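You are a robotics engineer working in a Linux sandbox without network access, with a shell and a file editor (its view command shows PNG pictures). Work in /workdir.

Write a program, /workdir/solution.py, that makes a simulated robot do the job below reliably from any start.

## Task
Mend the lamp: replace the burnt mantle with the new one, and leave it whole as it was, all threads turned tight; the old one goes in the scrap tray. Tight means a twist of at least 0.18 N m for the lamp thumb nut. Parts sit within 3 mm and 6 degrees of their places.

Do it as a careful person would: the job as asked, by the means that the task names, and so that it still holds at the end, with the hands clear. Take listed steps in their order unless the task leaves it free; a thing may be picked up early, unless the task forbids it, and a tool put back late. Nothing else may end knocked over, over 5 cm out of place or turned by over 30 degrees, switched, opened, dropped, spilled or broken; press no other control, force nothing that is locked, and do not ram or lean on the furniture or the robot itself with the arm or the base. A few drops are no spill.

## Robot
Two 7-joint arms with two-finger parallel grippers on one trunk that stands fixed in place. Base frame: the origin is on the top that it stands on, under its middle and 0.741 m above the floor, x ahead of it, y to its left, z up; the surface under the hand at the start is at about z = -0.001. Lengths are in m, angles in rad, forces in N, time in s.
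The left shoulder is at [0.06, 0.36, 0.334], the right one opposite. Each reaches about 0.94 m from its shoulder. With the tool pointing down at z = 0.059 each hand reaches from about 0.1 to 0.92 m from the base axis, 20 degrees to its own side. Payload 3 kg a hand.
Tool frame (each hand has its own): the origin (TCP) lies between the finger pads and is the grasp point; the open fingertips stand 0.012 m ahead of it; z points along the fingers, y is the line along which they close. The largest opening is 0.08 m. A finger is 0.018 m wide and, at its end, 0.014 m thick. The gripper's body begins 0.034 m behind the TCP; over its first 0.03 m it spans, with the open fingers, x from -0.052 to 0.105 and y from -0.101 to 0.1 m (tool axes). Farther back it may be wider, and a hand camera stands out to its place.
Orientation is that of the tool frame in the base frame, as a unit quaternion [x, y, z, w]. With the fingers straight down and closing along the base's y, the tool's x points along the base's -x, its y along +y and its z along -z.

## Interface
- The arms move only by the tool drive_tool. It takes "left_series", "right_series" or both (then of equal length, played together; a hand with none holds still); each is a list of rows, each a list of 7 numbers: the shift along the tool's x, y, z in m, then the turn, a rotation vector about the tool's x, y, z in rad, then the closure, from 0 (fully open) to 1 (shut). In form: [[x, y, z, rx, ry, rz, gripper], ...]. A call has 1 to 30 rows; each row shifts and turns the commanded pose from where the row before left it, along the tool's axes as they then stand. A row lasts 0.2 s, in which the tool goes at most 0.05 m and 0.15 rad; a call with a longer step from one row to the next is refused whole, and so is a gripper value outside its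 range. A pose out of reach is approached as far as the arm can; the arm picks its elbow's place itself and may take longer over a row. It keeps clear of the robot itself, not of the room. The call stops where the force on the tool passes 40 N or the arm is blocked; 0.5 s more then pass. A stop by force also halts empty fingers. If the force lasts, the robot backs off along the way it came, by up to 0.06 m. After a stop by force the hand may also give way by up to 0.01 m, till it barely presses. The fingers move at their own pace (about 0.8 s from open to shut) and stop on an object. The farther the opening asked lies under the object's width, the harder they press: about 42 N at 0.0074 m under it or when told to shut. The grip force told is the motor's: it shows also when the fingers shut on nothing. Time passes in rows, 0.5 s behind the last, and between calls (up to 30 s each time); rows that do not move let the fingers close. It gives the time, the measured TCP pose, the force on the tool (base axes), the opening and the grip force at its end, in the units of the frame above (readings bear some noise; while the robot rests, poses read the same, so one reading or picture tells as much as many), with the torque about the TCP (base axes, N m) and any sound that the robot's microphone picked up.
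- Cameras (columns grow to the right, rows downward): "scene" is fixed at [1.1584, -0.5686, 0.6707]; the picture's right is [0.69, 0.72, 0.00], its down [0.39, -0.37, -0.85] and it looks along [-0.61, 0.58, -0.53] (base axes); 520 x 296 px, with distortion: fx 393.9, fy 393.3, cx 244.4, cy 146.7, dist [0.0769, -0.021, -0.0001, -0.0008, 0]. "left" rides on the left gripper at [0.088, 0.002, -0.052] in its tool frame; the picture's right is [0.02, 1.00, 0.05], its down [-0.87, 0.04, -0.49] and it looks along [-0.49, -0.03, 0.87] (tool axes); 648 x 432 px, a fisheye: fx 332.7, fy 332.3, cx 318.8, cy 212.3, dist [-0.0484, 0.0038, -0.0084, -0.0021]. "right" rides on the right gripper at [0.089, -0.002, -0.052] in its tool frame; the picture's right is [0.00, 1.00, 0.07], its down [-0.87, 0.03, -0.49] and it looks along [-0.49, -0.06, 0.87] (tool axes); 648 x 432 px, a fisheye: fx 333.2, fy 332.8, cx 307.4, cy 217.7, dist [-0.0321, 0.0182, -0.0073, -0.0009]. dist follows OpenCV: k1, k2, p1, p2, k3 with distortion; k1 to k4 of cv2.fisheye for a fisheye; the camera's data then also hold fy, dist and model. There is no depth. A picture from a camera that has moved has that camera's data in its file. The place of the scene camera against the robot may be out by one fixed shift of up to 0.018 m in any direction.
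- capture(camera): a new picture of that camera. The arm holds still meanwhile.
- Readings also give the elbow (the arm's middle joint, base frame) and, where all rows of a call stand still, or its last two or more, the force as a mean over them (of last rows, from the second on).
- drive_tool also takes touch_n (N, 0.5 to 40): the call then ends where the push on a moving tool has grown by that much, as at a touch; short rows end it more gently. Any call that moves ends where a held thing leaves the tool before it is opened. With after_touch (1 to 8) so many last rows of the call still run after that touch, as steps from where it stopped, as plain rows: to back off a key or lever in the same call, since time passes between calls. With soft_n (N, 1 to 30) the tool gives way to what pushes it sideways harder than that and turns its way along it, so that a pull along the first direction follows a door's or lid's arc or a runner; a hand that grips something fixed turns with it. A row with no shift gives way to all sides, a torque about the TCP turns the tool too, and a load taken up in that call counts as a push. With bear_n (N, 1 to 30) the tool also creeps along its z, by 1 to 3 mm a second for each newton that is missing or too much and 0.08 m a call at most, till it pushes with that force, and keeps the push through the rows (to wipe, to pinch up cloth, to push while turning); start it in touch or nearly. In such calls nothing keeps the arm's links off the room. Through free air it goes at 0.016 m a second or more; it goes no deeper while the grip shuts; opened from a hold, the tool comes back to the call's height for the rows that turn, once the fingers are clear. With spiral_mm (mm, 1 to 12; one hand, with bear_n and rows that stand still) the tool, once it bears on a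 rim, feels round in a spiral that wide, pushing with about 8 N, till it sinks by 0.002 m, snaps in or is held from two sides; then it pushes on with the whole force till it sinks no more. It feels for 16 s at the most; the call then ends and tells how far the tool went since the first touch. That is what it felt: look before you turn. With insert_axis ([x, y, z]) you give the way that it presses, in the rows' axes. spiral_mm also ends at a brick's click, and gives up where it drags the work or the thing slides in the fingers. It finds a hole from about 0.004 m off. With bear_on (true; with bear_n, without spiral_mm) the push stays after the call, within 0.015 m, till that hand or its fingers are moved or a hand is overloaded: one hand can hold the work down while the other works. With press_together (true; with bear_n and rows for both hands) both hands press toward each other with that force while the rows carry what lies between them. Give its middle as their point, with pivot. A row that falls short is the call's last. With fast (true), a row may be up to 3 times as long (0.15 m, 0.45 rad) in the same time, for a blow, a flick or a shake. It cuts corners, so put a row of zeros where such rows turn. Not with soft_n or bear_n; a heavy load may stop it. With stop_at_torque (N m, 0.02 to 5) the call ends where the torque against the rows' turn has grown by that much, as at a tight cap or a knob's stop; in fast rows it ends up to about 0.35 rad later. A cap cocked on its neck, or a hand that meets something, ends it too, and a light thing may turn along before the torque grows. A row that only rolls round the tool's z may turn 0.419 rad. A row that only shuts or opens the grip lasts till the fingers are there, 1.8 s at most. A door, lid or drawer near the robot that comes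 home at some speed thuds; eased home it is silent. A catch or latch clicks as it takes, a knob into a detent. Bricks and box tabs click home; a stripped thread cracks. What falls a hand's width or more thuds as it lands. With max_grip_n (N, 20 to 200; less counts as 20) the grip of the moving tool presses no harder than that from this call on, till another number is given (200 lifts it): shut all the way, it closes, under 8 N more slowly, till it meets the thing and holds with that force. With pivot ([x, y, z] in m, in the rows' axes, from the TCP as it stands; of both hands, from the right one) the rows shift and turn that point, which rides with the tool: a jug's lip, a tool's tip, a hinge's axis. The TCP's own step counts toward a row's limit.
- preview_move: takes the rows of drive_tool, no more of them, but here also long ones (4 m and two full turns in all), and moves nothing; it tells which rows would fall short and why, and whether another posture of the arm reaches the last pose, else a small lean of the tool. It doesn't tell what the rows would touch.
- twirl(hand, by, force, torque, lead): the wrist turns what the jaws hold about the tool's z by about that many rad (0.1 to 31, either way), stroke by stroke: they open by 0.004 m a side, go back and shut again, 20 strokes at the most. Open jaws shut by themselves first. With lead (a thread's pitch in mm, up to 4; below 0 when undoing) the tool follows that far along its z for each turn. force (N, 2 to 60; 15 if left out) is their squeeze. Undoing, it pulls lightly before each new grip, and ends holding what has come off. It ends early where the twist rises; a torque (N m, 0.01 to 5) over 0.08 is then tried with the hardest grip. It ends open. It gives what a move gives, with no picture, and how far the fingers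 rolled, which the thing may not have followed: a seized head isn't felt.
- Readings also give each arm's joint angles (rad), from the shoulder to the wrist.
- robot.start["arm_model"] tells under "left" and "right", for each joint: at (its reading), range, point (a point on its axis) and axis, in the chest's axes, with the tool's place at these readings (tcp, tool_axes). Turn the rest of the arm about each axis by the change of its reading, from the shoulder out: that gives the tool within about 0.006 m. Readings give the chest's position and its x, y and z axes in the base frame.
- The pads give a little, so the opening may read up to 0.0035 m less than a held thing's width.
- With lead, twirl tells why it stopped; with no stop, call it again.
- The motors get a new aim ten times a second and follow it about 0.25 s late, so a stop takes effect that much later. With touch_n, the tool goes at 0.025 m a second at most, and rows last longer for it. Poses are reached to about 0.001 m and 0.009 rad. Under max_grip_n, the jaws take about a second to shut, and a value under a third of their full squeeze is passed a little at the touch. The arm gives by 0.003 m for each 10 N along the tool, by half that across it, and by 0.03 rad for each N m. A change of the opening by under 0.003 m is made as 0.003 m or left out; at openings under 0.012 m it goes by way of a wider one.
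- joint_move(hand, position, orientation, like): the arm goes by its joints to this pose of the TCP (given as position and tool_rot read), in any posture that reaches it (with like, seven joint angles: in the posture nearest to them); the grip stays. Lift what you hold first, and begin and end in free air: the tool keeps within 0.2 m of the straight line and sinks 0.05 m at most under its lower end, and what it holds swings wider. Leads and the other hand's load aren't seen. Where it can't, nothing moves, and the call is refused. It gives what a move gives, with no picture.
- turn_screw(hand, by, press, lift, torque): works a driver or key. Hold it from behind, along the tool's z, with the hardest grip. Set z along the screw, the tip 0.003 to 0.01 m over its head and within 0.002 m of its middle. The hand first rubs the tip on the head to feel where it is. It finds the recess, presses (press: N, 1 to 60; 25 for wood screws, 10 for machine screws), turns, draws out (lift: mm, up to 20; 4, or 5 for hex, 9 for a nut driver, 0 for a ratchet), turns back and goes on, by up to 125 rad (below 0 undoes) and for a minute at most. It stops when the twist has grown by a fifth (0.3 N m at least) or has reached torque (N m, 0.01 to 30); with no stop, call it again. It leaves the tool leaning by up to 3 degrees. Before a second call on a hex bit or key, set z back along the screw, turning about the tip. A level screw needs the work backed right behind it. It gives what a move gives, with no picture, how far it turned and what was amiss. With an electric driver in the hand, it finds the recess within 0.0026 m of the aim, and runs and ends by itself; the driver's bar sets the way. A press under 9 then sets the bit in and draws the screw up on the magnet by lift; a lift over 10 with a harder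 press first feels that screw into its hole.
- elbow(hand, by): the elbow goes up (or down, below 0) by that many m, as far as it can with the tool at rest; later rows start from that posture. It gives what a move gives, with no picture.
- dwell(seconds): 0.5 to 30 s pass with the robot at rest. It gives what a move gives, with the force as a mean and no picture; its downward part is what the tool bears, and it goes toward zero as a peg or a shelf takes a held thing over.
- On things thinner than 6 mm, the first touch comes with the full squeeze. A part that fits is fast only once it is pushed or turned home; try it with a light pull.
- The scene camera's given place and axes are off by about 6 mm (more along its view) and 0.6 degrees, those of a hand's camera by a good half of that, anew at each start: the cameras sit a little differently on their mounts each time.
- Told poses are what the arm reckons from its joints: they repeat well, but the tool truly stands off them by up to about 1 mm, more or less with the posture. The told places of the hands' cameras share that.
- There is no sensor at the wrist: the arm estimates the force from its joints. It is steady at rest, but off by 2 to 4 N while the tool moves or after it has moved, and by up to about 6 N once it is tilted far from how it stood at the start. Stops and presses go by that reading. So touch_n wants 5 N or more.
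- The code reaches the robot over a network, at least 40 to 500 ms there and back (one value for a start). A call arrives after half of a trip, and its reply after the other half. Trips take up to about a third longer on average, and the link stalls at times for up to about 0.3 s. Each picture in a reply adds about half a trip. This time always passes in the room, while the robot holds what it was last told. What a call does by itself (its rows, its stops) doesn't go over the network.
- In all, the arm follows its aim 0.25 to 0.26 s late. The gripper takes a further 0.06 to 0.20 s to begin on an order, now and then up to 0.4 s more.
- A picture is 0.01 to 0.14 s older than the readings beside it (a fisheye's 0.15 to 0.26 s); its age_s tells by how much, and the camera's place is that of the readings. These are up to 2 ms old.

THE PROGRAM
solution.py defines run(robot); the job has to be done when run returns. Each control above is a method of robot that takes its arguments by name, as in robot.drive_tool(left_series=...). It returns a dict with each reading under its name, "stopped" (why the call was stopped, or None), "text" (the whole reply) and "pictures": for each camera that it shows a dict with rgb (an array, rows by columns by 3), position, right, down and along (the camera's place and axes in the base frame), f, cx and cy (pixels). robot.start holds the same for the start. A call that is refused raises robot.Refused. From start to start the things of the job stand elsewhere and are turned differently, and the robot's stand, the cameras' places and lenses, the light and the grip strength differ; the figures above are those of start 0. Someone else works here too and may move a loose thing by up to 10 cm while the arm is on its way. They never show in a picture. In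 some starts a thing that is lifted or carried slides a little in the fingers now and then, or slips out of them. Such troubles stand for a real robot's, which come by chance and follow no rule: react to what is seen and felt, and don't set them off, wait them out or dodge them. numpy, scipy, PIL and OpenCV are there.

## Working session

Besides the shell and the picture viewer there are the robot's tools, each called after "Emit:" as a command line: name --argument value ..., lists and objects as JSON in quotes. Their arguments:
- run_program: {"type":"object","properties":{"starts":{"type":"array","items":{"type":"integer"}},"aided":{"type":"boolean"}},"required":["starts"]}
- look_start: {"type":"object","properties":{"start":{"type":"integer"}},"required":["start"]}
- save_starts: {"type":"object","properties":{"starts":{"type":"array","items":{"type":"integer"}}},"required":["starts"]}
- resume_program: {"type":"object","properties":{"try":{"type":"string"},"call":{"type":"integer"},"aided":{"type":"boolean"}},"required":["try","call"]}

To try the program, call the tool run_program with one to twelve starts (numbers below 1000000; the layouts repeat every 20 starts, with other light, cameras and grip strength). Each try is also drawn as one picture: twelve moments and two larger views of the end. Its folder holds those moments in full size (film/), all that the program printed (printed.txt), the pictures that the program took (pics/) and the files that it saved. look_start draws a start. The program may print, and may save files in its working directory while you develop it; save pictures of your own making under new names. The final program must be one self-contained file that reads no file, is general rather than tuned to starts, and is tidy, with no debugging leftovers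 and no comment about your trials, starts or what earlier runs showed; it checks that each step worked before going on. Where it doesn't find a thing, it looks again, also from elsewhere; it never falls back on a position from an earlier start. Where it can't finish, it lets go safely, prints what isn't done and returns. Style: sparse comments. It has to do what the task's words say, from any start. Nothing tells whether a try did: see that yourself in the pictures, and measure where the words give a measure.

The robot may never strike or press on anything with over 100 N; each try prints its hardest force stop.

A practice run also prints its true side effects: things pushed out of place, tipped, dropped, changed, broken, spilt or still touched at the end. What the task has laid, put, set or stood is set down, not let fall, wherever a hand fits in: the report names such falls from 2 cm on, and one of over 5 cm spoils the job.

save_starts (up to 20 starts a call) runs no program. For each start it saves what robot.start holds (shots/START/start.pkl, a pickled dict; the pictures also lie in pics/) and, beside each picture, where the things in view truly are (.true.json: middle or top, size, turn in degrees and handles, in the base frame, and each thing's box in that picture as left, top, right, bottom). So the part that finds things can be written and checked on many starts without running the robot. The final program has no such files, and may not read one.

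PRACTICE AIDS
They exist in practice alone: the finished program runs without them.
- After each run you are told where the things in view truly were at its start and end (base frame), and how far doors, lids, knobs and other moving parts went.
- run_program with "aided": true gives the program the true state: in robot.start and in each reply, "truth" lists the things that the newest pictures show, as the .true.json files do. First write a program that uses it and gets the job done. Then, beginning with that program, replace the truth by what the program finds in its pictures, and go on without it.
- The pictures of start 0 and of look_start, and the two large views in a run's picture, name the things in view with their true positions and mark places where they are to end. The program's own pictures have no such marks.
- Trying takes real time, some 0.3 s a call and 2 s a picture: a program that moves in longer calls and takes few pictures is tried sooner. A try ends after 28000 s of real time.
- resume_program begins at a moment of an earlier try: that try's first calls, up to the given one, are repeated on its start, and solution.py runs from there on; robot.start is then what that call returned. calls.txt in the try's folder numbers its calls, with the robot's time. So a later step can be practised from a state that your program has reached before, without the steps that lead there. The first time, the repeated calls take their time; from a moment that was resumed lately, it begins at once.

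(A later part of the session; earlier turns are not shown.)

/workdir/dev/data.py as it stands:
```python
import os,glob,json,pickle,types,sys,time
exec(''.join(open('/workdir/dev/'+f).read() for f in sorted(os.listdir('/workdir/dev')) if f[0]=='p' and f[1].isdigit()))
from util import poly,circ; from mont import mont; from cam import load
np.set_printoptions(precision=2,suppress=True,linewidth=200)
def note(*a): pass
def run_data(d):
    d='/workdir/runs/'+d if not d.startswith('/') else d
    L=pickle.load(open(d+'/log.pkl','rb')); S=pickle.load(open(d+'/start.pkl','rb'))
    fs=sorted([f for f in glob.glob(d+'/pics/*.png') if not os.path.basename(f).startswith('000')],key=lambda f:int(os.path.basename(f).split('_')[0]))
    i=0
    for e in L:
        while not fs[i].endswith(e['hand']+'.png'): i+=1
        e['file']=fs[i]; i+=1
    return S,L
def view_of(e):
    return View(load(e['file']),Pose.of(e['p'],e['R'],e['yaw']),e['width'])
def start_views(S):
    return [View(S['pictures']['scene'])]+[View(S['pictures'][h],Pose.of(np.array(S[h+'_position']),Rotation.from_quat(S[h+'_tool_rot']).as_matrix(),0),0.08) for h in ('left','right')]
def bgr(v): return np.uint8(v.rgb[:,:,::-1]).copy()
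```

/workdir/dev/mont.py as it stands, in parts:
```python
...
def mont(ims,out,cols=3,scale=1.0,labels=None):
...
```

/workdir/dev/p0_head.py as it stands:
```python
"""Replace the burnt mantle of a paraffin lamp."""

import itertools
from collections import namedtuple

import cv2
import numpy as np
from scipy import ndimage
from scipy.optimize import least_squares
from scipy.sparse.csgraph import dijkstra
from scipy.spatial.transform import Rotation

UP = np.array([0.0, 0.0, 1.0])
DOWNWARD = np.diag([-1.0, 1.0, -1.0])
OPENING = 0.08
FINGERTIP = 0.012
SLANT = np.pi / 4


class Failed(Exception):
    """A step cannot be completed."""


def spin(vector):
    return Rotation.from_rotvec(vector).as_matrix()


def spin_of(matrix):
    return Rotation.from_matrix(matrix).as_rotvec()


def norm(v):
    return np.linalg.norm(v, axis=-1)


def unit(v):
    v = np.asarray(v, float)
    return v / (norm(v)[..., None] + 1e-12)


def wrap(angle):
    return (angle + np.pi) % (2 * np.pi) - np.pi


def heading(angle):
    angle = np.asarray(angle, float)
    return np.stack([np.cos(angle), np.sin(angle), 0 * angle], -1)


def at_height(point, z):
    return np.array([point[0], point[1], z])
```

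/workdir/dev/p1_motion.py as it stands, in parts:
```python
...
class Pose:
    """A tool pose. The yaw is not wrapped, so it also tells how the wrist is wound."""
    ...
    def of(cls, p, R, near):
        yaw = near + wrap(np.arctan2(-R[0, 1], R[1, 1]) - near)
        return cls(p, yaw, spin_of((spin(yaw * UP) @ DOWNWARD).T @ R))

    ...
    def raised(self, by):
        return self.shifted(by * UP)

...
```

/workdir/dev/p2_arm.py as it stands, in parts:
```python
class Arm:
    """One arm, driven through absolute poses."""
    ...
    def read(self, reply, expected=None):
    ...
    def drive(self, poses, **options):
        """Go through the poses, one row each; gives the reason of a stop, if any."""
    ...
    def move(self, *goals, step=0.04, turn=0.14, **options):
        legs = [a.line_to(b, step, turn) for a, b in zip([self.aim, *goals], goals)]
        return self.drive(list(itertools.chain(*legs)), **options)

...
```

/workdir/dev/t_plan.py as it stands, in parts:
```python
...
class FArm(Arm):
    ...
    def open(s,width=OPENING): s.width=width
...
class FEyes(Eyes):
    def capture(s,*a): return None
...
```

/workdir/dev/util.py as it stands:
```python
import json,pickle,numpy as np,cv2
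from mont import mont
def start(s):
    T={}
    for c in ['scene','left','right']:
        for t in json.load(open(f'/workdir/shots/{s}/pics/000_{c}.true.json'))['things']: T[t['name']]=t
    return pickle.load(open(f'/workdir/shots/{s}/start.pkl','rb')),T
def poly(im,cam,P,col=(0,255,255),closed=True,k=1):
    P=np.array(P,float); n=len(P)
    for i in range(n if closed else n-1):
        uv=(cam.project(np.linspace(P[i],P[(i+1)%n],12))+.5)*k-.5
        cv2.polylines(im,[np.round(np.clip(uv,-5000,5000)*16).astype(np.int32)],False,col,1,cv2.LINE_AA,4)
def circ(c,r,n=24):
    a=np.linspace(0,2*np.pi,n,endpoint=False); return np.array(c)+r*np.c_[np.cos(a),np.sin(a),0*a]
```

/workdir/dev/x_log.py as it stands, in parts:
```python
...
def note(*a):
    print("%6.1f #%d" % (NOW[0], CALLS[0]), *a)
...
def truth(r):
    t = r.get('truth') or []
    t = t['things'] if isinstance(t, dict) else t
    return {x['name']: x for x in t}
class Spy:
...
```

View /workdir/runs/014_start111/film.png

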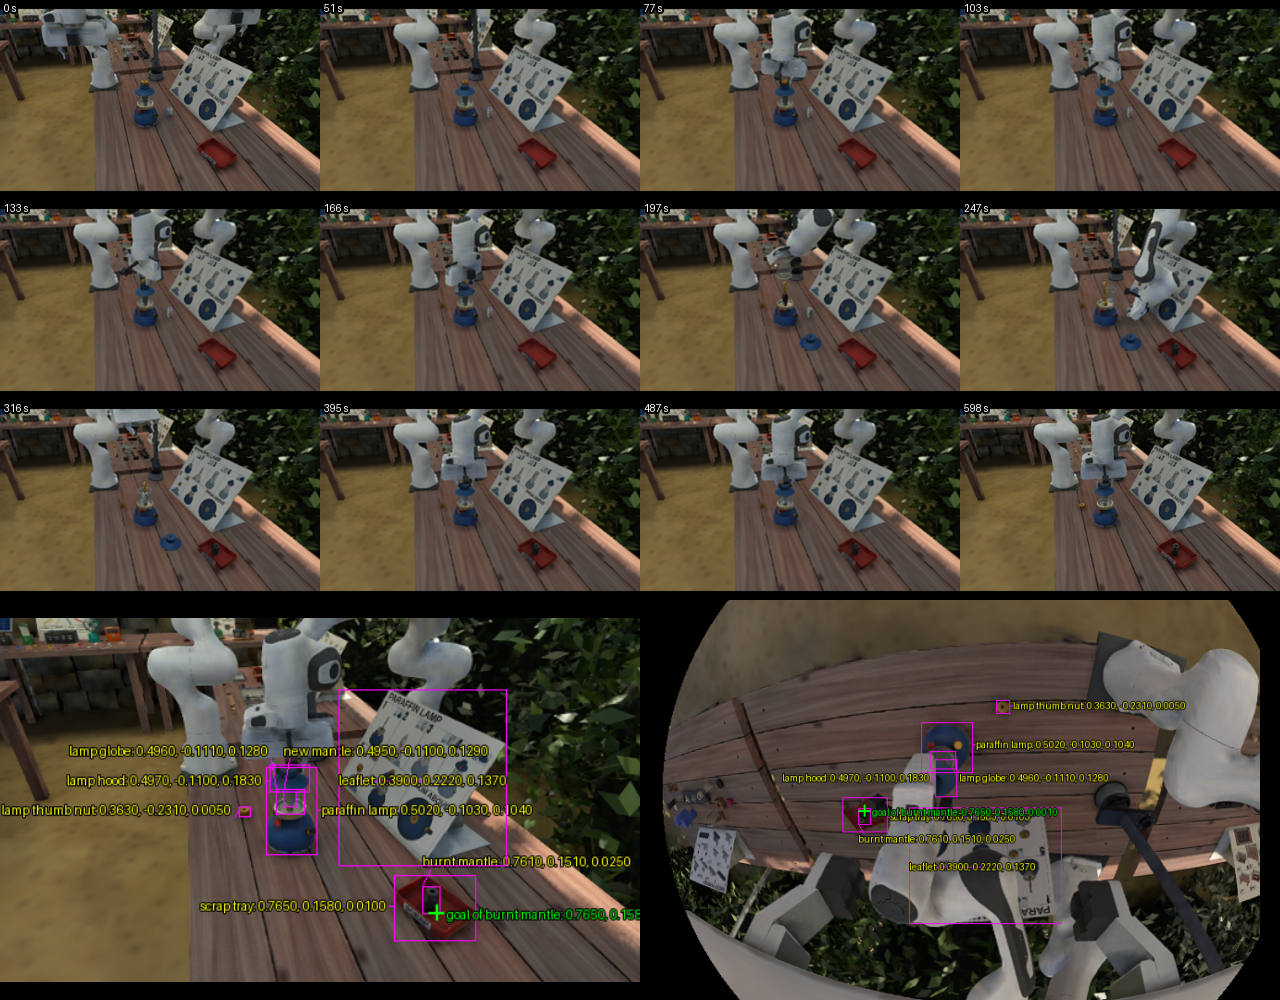

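```bash
cd /workdir/dev; grep -n -A14 "take hood" ../runs/014_start111/notes.txt | tail -16 | cut -c1-150; python3 - <<'E'
exec(open('data.py').read())
S,L=run_data('014_start111')
ims=[];lab=[]
for e in L:
    if e['tag'] in('put on','lifted') or (e['tag']=='over lamp' and e['held']):
        ims.append(cv2.imread(e['file'])[150:432,170:470]); lab.append('%s %s'%(e['tag'],e['held']))
mont([np.uint8(255*(i/255)**0.7) for i in ims],'/workdir/v/a.png',3,1.5,lab)
E
```

```text
--
86: 323.4 #197    take hood 0.0415 [1.3 0.5 3.5]
87- 324.8 #199    held hood off mm [ 0.2481  0.0777 -0.0017] tilt 0 lean -0.0032347989721299803
88- 324.8 #199 travel [ 0.4939 -0.109   0.2623] yaw -3.12 gap 0.024 2
89- 328.2 #202    held hood off mm [-0.5804  0.0189  0.1014] tilt 0 lean -0.0019458535162289895
90- 337.5 #207    touch 5.7 mm [-0.6002 -0.4006] [0.8 0.9 3.8] 0.0411
91- 338.3 #208    nudge 5.8 mm [-2.6  0.8  7.3]
92- 339.5 #209    touch 5.5 mm [-0.1002 -0.1006] [0.8 1.1 3.3] 0.0411
93- 340.3 #210    nudge 5.7 mm [-0.8 -0.5  8.3]
94- 344.9 #215    touch 5.8 mm [-0.6002  0.1994] [-3.   2.5  4.6] 0.0411
95- 345.7 #216    nudge 6.0 mm [-4.5  3.5  8.6]
96- 347.0 #217    touch 5.6 mm [ 0.0998 -0.4006] [-2.1  2.5  3.6] 0.0411
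97- 347.8 #218    nudge 5.4 mm [-5.4  0.9  5.9]
98- 349.0 #219    touch 5.2 mm [-0.1002 -0.1006] [-3.7  1.9  2.6] 0.0411
99- 349.8 #220    nudge 5.4 mm [-4.7  1.1  6.5]
100- 350.9 #221    touch 5.4 mm [ 1.0998 -0.3006] [-3.1  1.2  3.9] 0.0411
```

View /workdir/v/a.png

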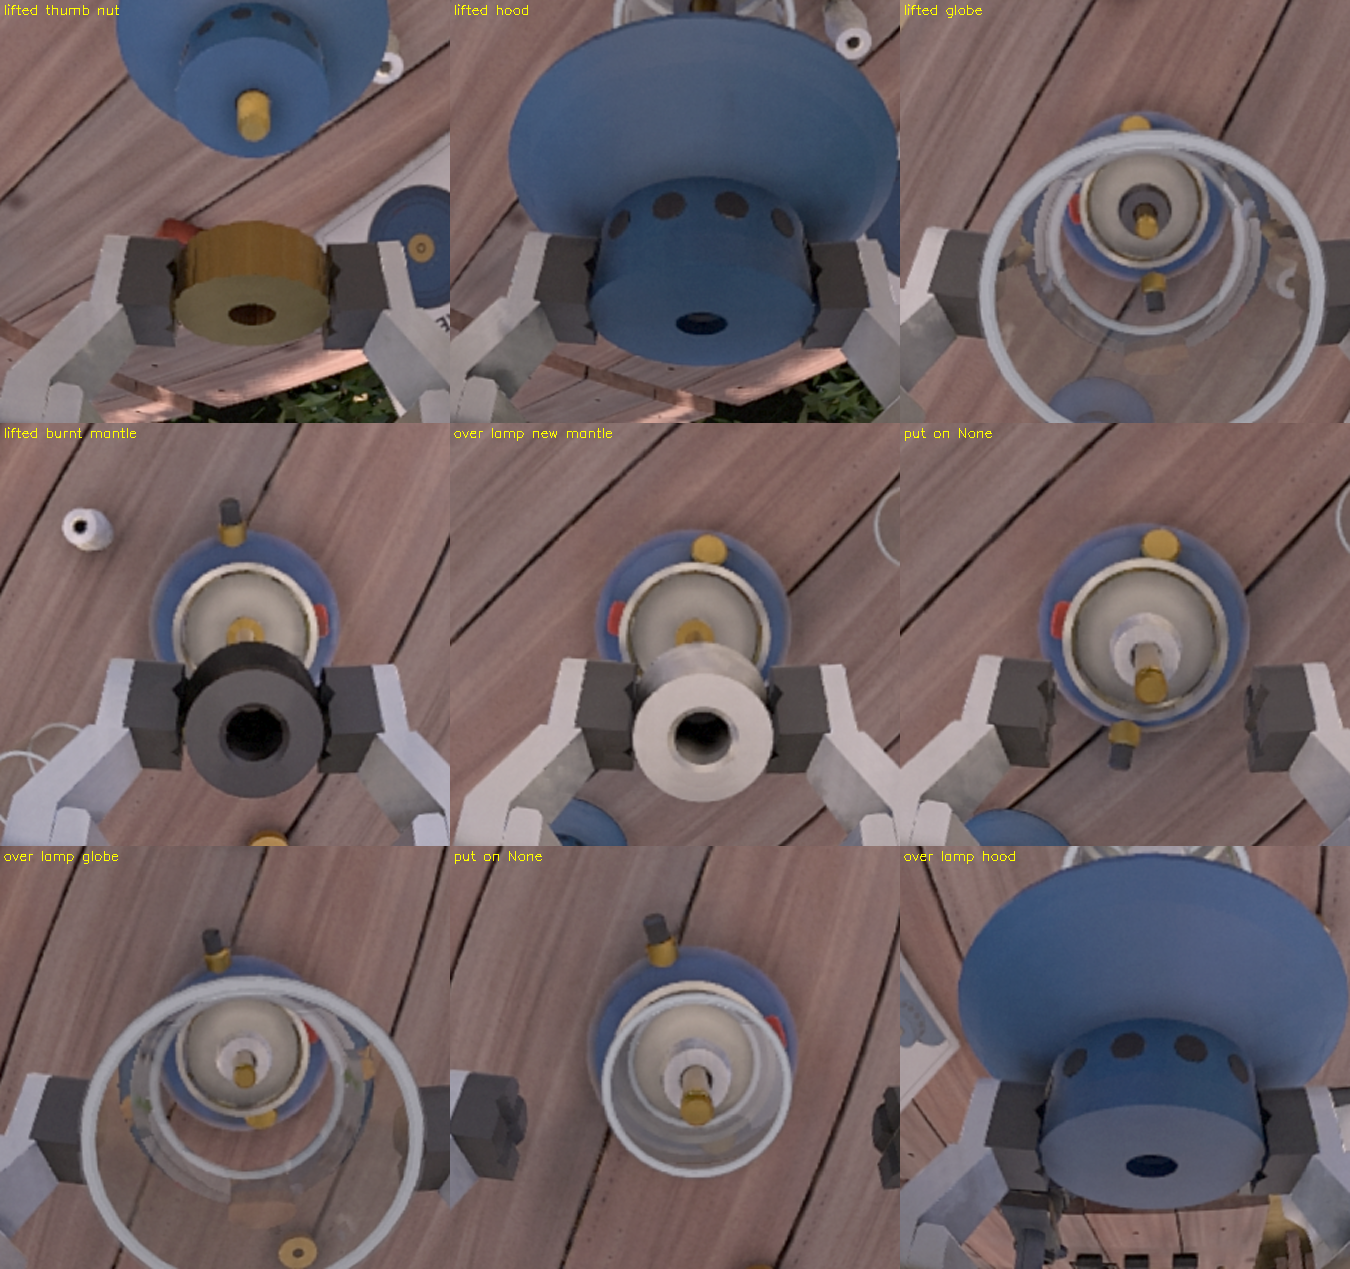

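```bash
cd /workdir/dev; cat > e1.py <<'E'

def run(robot):
    robot=Spy(robot)
    a=min((Arm(robot,h) for h in ('left','right')),key=lambda a:a.pose.p[2]); a.closure=1.0
    def tr(tag,st=None):
        T=truth(robot.capture(camera='scene')); 
        note(tag,1e3*(a.pose.p-s.p),a.force,[(T[n]['centre'],T[n]['tilt']) for n in ('lamp hood','lamp globe','paraffin lamp')],st and st[:70])
    s=a.pose
    tr('start')
    piv=s.p-0.012*UP
    for amp in (0.03,0.05):
      for k in range(1,9):
        M=spin(amp*heading(k*np.pi/4))
        st=a.drive([Pose.of(piv+M@(s.p-piv)-0.002*UP,M@s.R,s.yaw)]); tr('w %.2f %d'%(amp,k),st)
    a.drive([s.raised(-0.002)]); tr('mid')
    a.move(s.raised(-0.008),step=0.002,touch_n=5); tr('down')
E
cat p0_head.py p1_motion.py p2_arm.py p3_bench.py p4_view.py p5_job.py x_log.py e1.py > ../solution.py
```

```text
(no output)
```

Emit:
resume_program --try "014_start111" --call 207 --aided true

```text
start 111: the program ran to its end; ended at 354 s after 37 calls; force stops 0; side effects: pl hood is still touched; picture: runs/016_start111/film.png
truly, at the start (base frame, m): paraffin lamp middle [0.501, -0.102, 0.103], turned 44.0 degrees; new mantle middle [0.479, 0.016, 0.021], turned -82.0 degrees; lamp globe middle [0.494, -0.109, 0.127], turned 44.0 degrees; lamp hood middle [0.494, -0.109, 0.178], turned 44.0 degrees; lamp thumb nut middle [0.494, -0.109, 0.204], turned 44.0 degrees; burnt mantle middle [0.494, -0.109, 0.128], turned 44.0 degrees; scrap top [0.765, 0.158, 0.001], turned 28.0 degrees; leaflet middle [0.39, 0.222, 0.137], turned 17.0 degrees
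truly, at the end (base frame, m): paraffin lamp middle [0.501, -0.102, 0.103], turned 44.0 degrees; new mantle middle [0.494, -0.109, 0.128], turned -100.0 degrees; lamp globe middle [0.494, -0.11, 0.127], turned -143.0 degrees; lamp hood middle [0.494, -0.109, 0.178], turned 16.0 degrees; lamp thumb nut middle [0.363, -0.231, 0.005], turned -74.0 degrees; burnt mantle middle [0.761, 0.151, 0.025], turned 82.0 degrees; scrap top [0.765, 0.158, 0.001], turned 28.0 degrees; leaflet middle [0.39, 0.222, 0.137], turned 17.0 degrees; scrap tray middle [0.765, 0.158, 0.01], turned 28.0 degrees
.494, -0.11, 0.127], 0), ([0.501, -0.102, 0.103], 0)] None
 339.3 #5 w 0.03 2 [0.8 0.3 0. ] [-1.4  1.9  7.5] [([0.494, -0.109, 0.178], 0), ([0.494, -0.11, 0.127], 0), ([0.501, -0.102, 0.103], 0)] None
 340.2 #7 w 0.03 3 [ 0.8  0.6 -0.1] [-0.1  0.9  7.3] [([0.494, -0.109, 0.178], 0), ([0.494, -0.11, 0.127], 0), ([0.501, -0.102, 0.103], 0)] None
 341.1 #9 w 0.03 4 [0.5 0.8 0. ] [ 0.9 -1.6  7.9] [([0.494, -0.109, 0.179], 1), ([0.494, -0.11, 0.127], 0), ([0.501, -0.102, 0.103], 0)] None
 342.1 #11 w 0.03 5 [ 0.3  0.5 -0.6] [ 2.5 -1.6  8.4] [([0.494, -0.109, 0.178], 0), ([0.494, -0.11, 0.127], 0), ([0.501, -0.102, 0.103], 0)] None
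 343.0 #13 w 0.03 6 [ 0.   0.1 -1.1] [0.2 0.1 9.9] [([0.494, -0.109, 0.178], 0), ([0.494, -0.11, 0.127], 0), ([0.501, -0.102, 0.103], 0)] None
 343.9 #15 w 0.03 7 [-0.1 -0.2 -1.3] [ 0.9  2.  10.5] [([0.494, -0.109, 0.178], 0), ([0.494, -0.11, 0.127], 0), ([0.501, -0.102, 0.103], 0)] None
 344.8 #17 w 0.03 8 [ 0.1 -0.3 -1.6] [ 0.1  2.8 10.4] [([0.494, -0.109, 0.178], 0), ([0.494, -0.11, 0.127], 0), ([0.501, -0.102, 0.103], 0)] None
 345.7 #19 w 0.05 1 [ 0.3 -0.3 -1.6] [0.6 2.8 7.4] [([0.494, -0.109, 0.178], 0), ([0.494, -0.11, 0.127], 0), ([0.501, -0.102, 0.103], 0)] None
 346.6 #21 w 0.05 2 [ 0.7  0.  -2.3] [0.6 2.3 8.7] [([0.494, -0.109, 0.178], 0), ([0.494, -0.11, 0.127], 0), ([0.501, -0.102, 0.103], 0)] None
 347.5 #23 w 0.05 3 [ 0.7  0.8 -1.5] [ 0.4  2.8 10.2] [([0.494, -0.109, 0.179], 2), ([0.494, -0.11, 0.127], 0), ([0.501, -0.102, 0.103], 0)] None
 348.4 #25 w 0.05 4 [-0.1  0.8 -1.7] [-0.4  0.6 10.6] [([0.494, -0.109, 0.179], 2), ([0.494, -0.11, 0.127], 0), ([0.501, -0.102, 0.103], 0)] None
 349.4 #27 w 0.05 5 [-0.3  0.1 -1.9] [1.4 3.5 8.8] [([0.494, -0.11, 0.179], 1), ([0.493, -0.11, 0.127], 0), ([0.501, -0.102, 0.103], 0)] None
 350.2 #29 w 0.05 6 [-0.3  0.1 -3.1] [2.  0.  7.3] [([0.493, -0.109, 0.178], 0), ([0.494, -0.11, 0.127], 0), ([0.501, -0.102, 0.103], 0)] None
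 351.2 #31 w 0.05 7 [-0.2  0.  -2.3] [ 0.  -0.2  7.5] [([0.493, -0.109, 0.179], 2), ([0.494, -0.11, 0.127], 0), ([0.501, -0.102, 0.103], 0)] None
 352.1 #33 w 0.05 8 [ 0.1 -0.1 -2.1] [1.2 4.8 8.3] [([0.493, -0.109, 0.18], 2), ([0.494, -0.11, 0.127], 0), ([0.501, -0.102, 0.103], 0)] None
 353.0 #35 mid [-0.4  0.4 -3.3] [0.6 0.6 5.9] [([0.493, -0.109, 0.178], 0), ([0.494, -0.11, 0.127], 0), ([0.501, -0.102, 0.103], 0)] None
 354.3 #37 down [ 0.4  0.3 -3.4] [ 0.8 -0.7  2.6] [([0.494, -0.109, 0.178], 0), ([0.494, -0.11, 0.127], 0), ([0.501, -0.102, 0.103], 0)] None
```

```bash
cat /workdir/runs/016_start111/printed.txt | cut -c1-190
```

```text
   0.0 #1 start [0. 0. 0.] [0.8 0.9 3.8] [([0.494, -0.109, 0.178], 0), ([0.493, -0.11, 0.127], 0), ([0.501, -0.102, 0.103], 0)] None
 338.4 #3 w 0.03 1 [0.5 0.  0.5] [-0.3  1.   6. ] [([0.494, -0.109, 0.179], 1), ([0.494, -0.11, 0.127], 0), ([0.501, -0.102, 0.103], 0)] None
 339.3 #5 w 0.03 2 [0.8 0.3 0. ] [-1.4  1.9  7.5] [([0.494, -0.109, 0.178], 0), ([0.494, -0.11, 0.127], 0), ([0.501, -0.102, 0.103], 0)] None
 340.2 #7 w 0.03 3 [ 0.8  0.6 -0.1] [-0.1  0.9  7.3] [([0.494, -0.109, 0.178], 0), ([0.494, -0.11, 0.127], 0), ([0.501, -0.102, 0.103], 0)] None
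 341.1 #9 w 0.03 4 [0.5 0.8 0. ] [ 0.9 -1.6  7.9] [([0.494, -0.109, 0.179], 1), ([0.494, -0.11, 0.127], 0), ([0.501, -0.102, 0.103], 0)] None
 342.1 #11 w 0.03 5 [ 0.3  0.5 -0.6] [ 2.5 -1.6  8.4] [([0.494, -0.109, 0.178], 0), ([0.494, -0.11, 0.127], 0), ([0.501, -0.102, 0.103], 0)] None
 343.0 #13 w 0.03 6 [ 0.   0.1 -1.1] [0.2 0.1 9.9] [([0.494, -0.109, 0.178], 0), ([0.494, -0.11, 0.127], 0), ([0.501, -0.102, 0.103], 0)] None
 343.9 #15 w 0.03 7 [-0.1 -0.2 -1.3] [ 0.9  2.  10.5] [([0.494, -0.109, 0.178], 0), ([0.494, -0.11, 0.127], 0), ([0.501, -0.102, 0.103], 0)] None
 344.8 #17 w 0.03 8 [ 0.1 -0.3 -1.6] [ 0.1  2.8 10.4] [([0.494, -0.109, 0.178], 0), ([0.494, -0.11, 0.127], 0), ([0.501, -0.102, 0.103], 0)] None
 345.7 #19 w 0.05 1 [ 0.3 -0.3 -1.6] [0.6 2.8 7.4] [([0.494, -0.109, 0.178], 0), ([0.494, -0.11, 0.127], 0), ([0.501, -0.102, 0.103], 0)] None
 346.6 #21 w 0.05 2 [ 0.7  0.  -2.3] [0.6 2.3 8.7] [([0.494, -0.109, 0.178], 0), ([0.494, -0.11, 0.127], 0), ([0.501, -0.102, 0.103], 0)] None
 347.5 #23 w 0.05 3 [ 0.7  0.8 -1.5] [ 0.4  2.8 10.2] [([0.494, -0.109, 0.179], 2), ([0.494, -0.11, 0.127], 0), ([0.501, -0.102, 0.103], 0)] None
 348.4 #25 w 0.05 4 [-0.1  0.8 -1.7] [-0.4  0.6 10.6] [([0.494, -0.109, 0.179], 2), ([0.494, -0.11, 0.127], 0), ([0.501, -0.102, 0.103], 0)] None
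 349.4 #27 w 0.05 5 [-0.3  0.1 -1.9] [1.4 3.5 8.8] [([0.494, -0.11, 0.179], 1), ([0.493, -0.11, 0.127], 0), ([0.501, -0.102, 0.103], 0)] None
 350.2 #29 w 0.05 6 [-0.3  0.1 -3.1] [2.  0.  7.3] [([0.493, -0.109, 0.178], 0), ([0.494, -0.11, 0.127], 0), ([0.501, -0.102, 0.103], 0)] None
 351.2 #31 w 0.05 7 [-0.2  0.  -2.3] [ 0.  -0.2  7.5] [([0.493, -0.109, 0.179], 2), ([0.494, -0.11, 0.127], 0), ([0.501, -0.102, 0.103], 0)] None
 352.1 #33 w 0.05 8 [ 0.1 -0.1 -2.1] [1.2 4.8 8.3] [([0.493, -0.109, 0.18], 2), ([0.494, -0.11, 0.127], 0), ([0.501, -0.102, 0.103], 0)] None
 353.0 #35 mid [-0.4  0.4 -3.3] [0.6 0.6 5.9] [([0.493, -0.109, 0.178], 0), ([0.494, -0.11, 0.127], 0), ([0.501, -0.102, 0.103], 0)] None
 354.3 #37 down [ 0.4  0.3 -3.4] [ 0.8 -0.7  2.6] [([0.494, -0.109, 0.178], 0), ([0.494, -0.11, 0.127], 0), ([0.501, -0.102, 0.103], 0)] None
```

```bash
cd /workdir/dev; python3 - <<'E'
exec(open('data.py').read())
ims=[];lab=[]
for d in ('014_start111','014_start112','014_start117','014_start130','014_start139'):
    S,L=run_data(d)
    ims+=[bgr(start_views(S)[0])]+[cv2.imread(e['file']) for e in L[:4]]; lab+=[d]*5
mont(ims,'/workdir/v/a.png',5,0.6,lab)
E
```

```text
(no output)
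```

View /workdir/v/a.png

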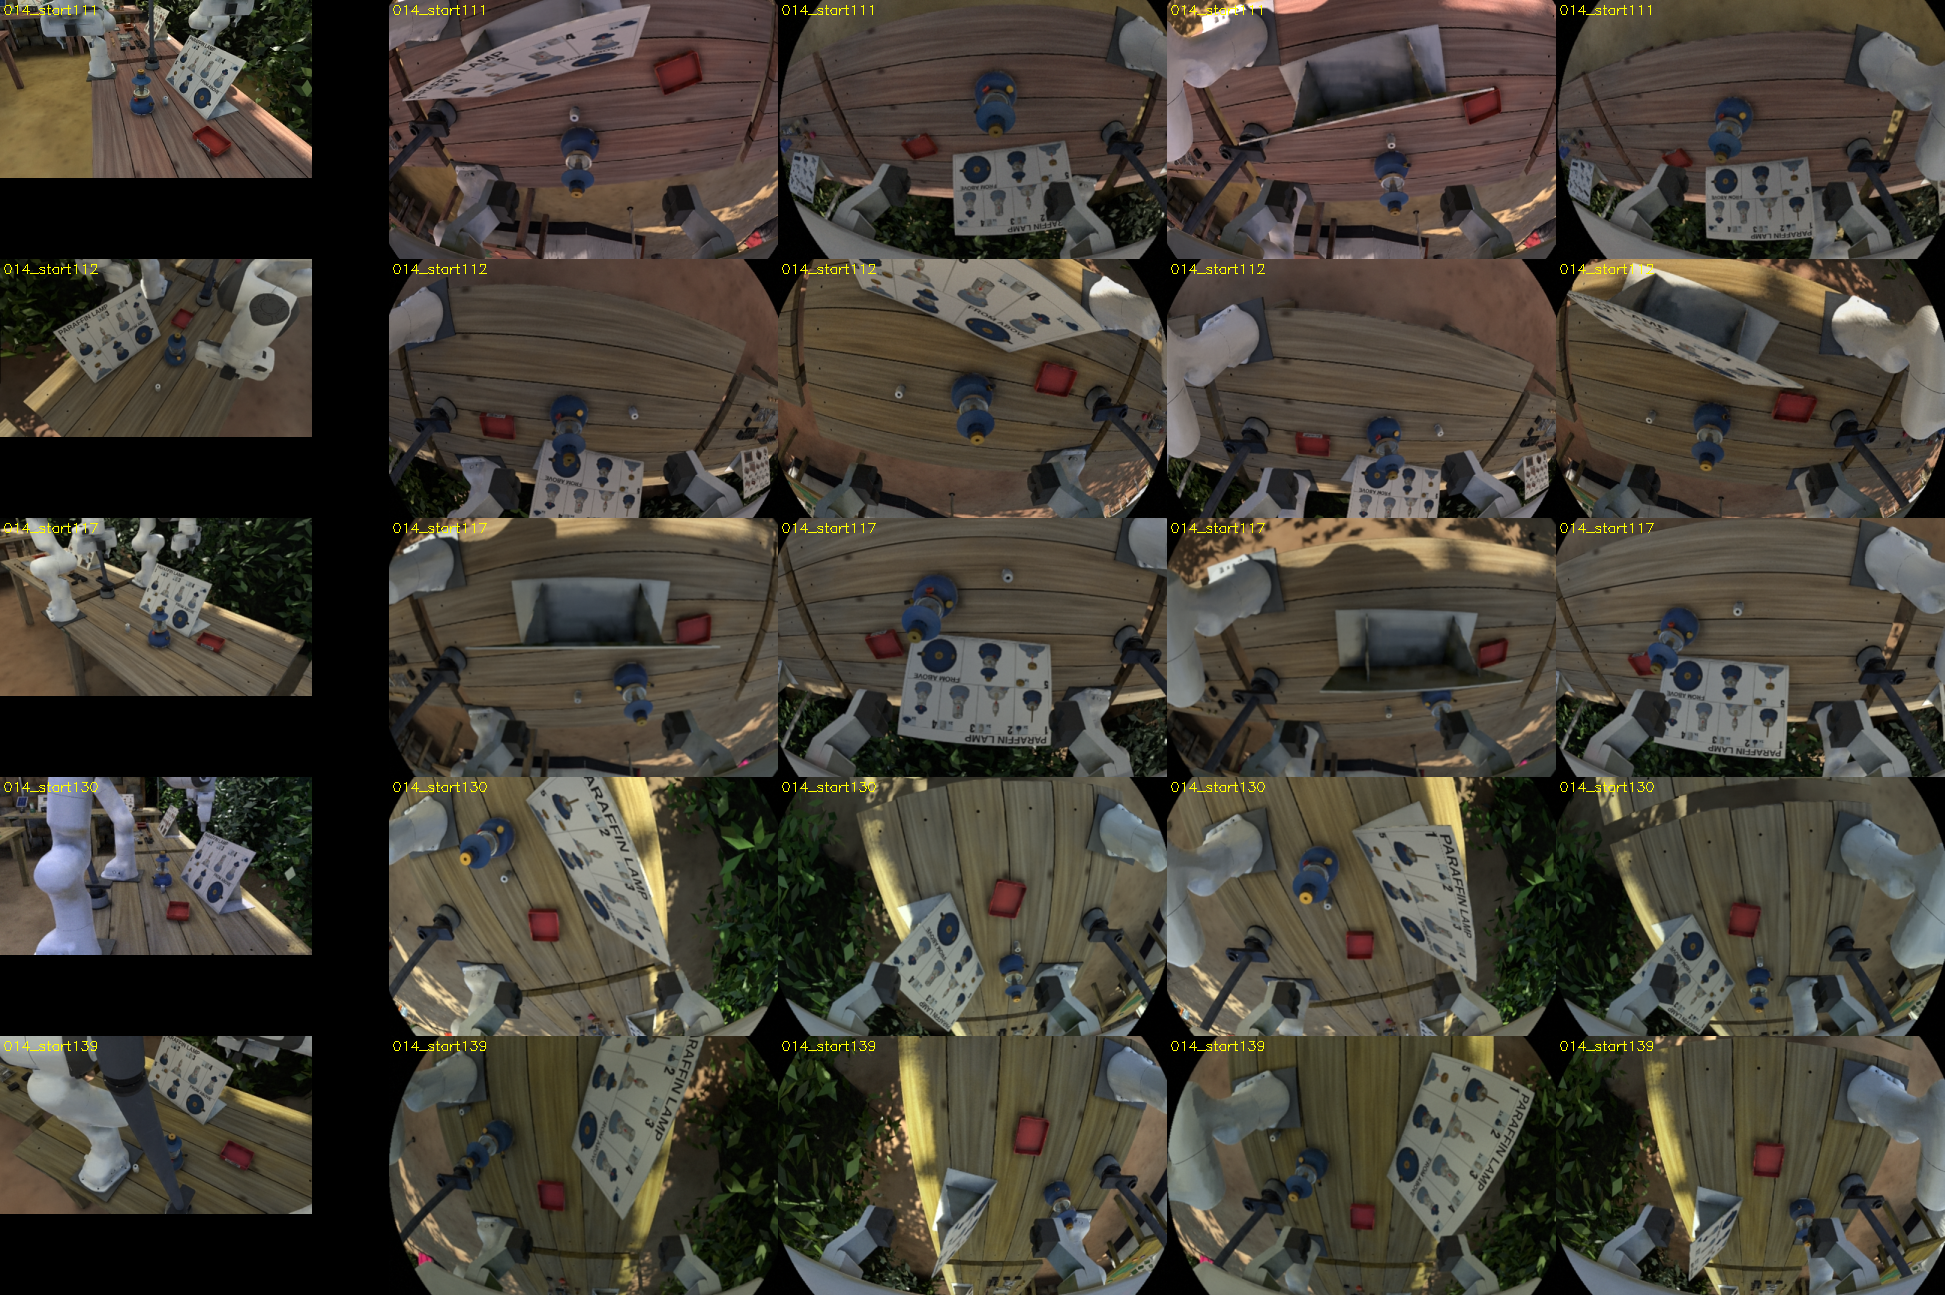

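```bash
cd /workdir/dev; python3 - <<'E'
exec(open('data.py').read())
S,L=run_data('014_start116')
print([(i,e['tag']) for i,e in enumerate(L)])
ims=[];lab=[]
for i,e in enumerate(L):
    if i in (5,8) or e['tag'] in('over part','nut nearly down') or (e['tag']=='over lamp' and not e['held'] and i>10):
        ims.append(cv2.imread(e['file'])[110:410,195:445]); lab.append('%d %s %s'%(i,e['tag'],e['held']))
ims.insert(1,cv2.imread(L[5]['file'])[0:300,195:445]); lab.insert(1,'')
mont([np.uint8(255*(i/255)**0.75) for i in ims],'/workdir/v/a.png',4,1.8,lab)
E
```

```text
[(0, 'survey'), (1, 'survey'), (2, 'survey'), (3, 'survey'), (4, 'study'), (5, 'study'), (6, 'study'), (7, 'study'), (8, 'study slant'), (9, 'over lamp'), (10, 'nut gripped'), (11, 'nut loosened'), (12, 'nut stroke'), (13, 'nut stroke'), (14, 'nut stroke'), (15, 'nut stroke'), (16, 'nut stroke'), (17, 'nut stroke'), (18, 'nut stroke'), (19, 'lifted'), (20, 'over spot'), (21, 'set down'), (22, 'over lamp'), (23, 'lifted'), (24, 'over spot'), (25, 'set down'), (26, 'over lamp'), (27, 'lifted'), (28, 'over spot'), (29, 'set down'), (30, 'over lamp'), (31, 'lifted'), (32, 'over tray'), (33, 'scrapped'), (34, 'over part'), (35, 'at part'), (36, 'picked'), (37, 'over lamp'), (38, 'put on'), (39, 'over part'), (40, 'at part'), (41, 'picked'), (42, 'over lamp'), (43, 'put on'), (44, 'over part'), (45, 'at part'), (46, 'picked'), (47, 'over lamp'), (48, 'put on'), (49, 'over part'), (50, 'at part'), (51, 'picked'), (52, 'over lamp'), (53, 'nut on rod'), (54, 'nut stroke'), (55, 'nut stroke'), (56, 'nut stroke'), (57, 'nut stroke'), (58, 'nut stroke'), (59, 'nut stroke'), (60, 'nut stroke'), (61, 'nut nearly down'), (62, 'tighten'), (63, 'tighten'), (64, 'tighten'), (65, 'done')]
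```

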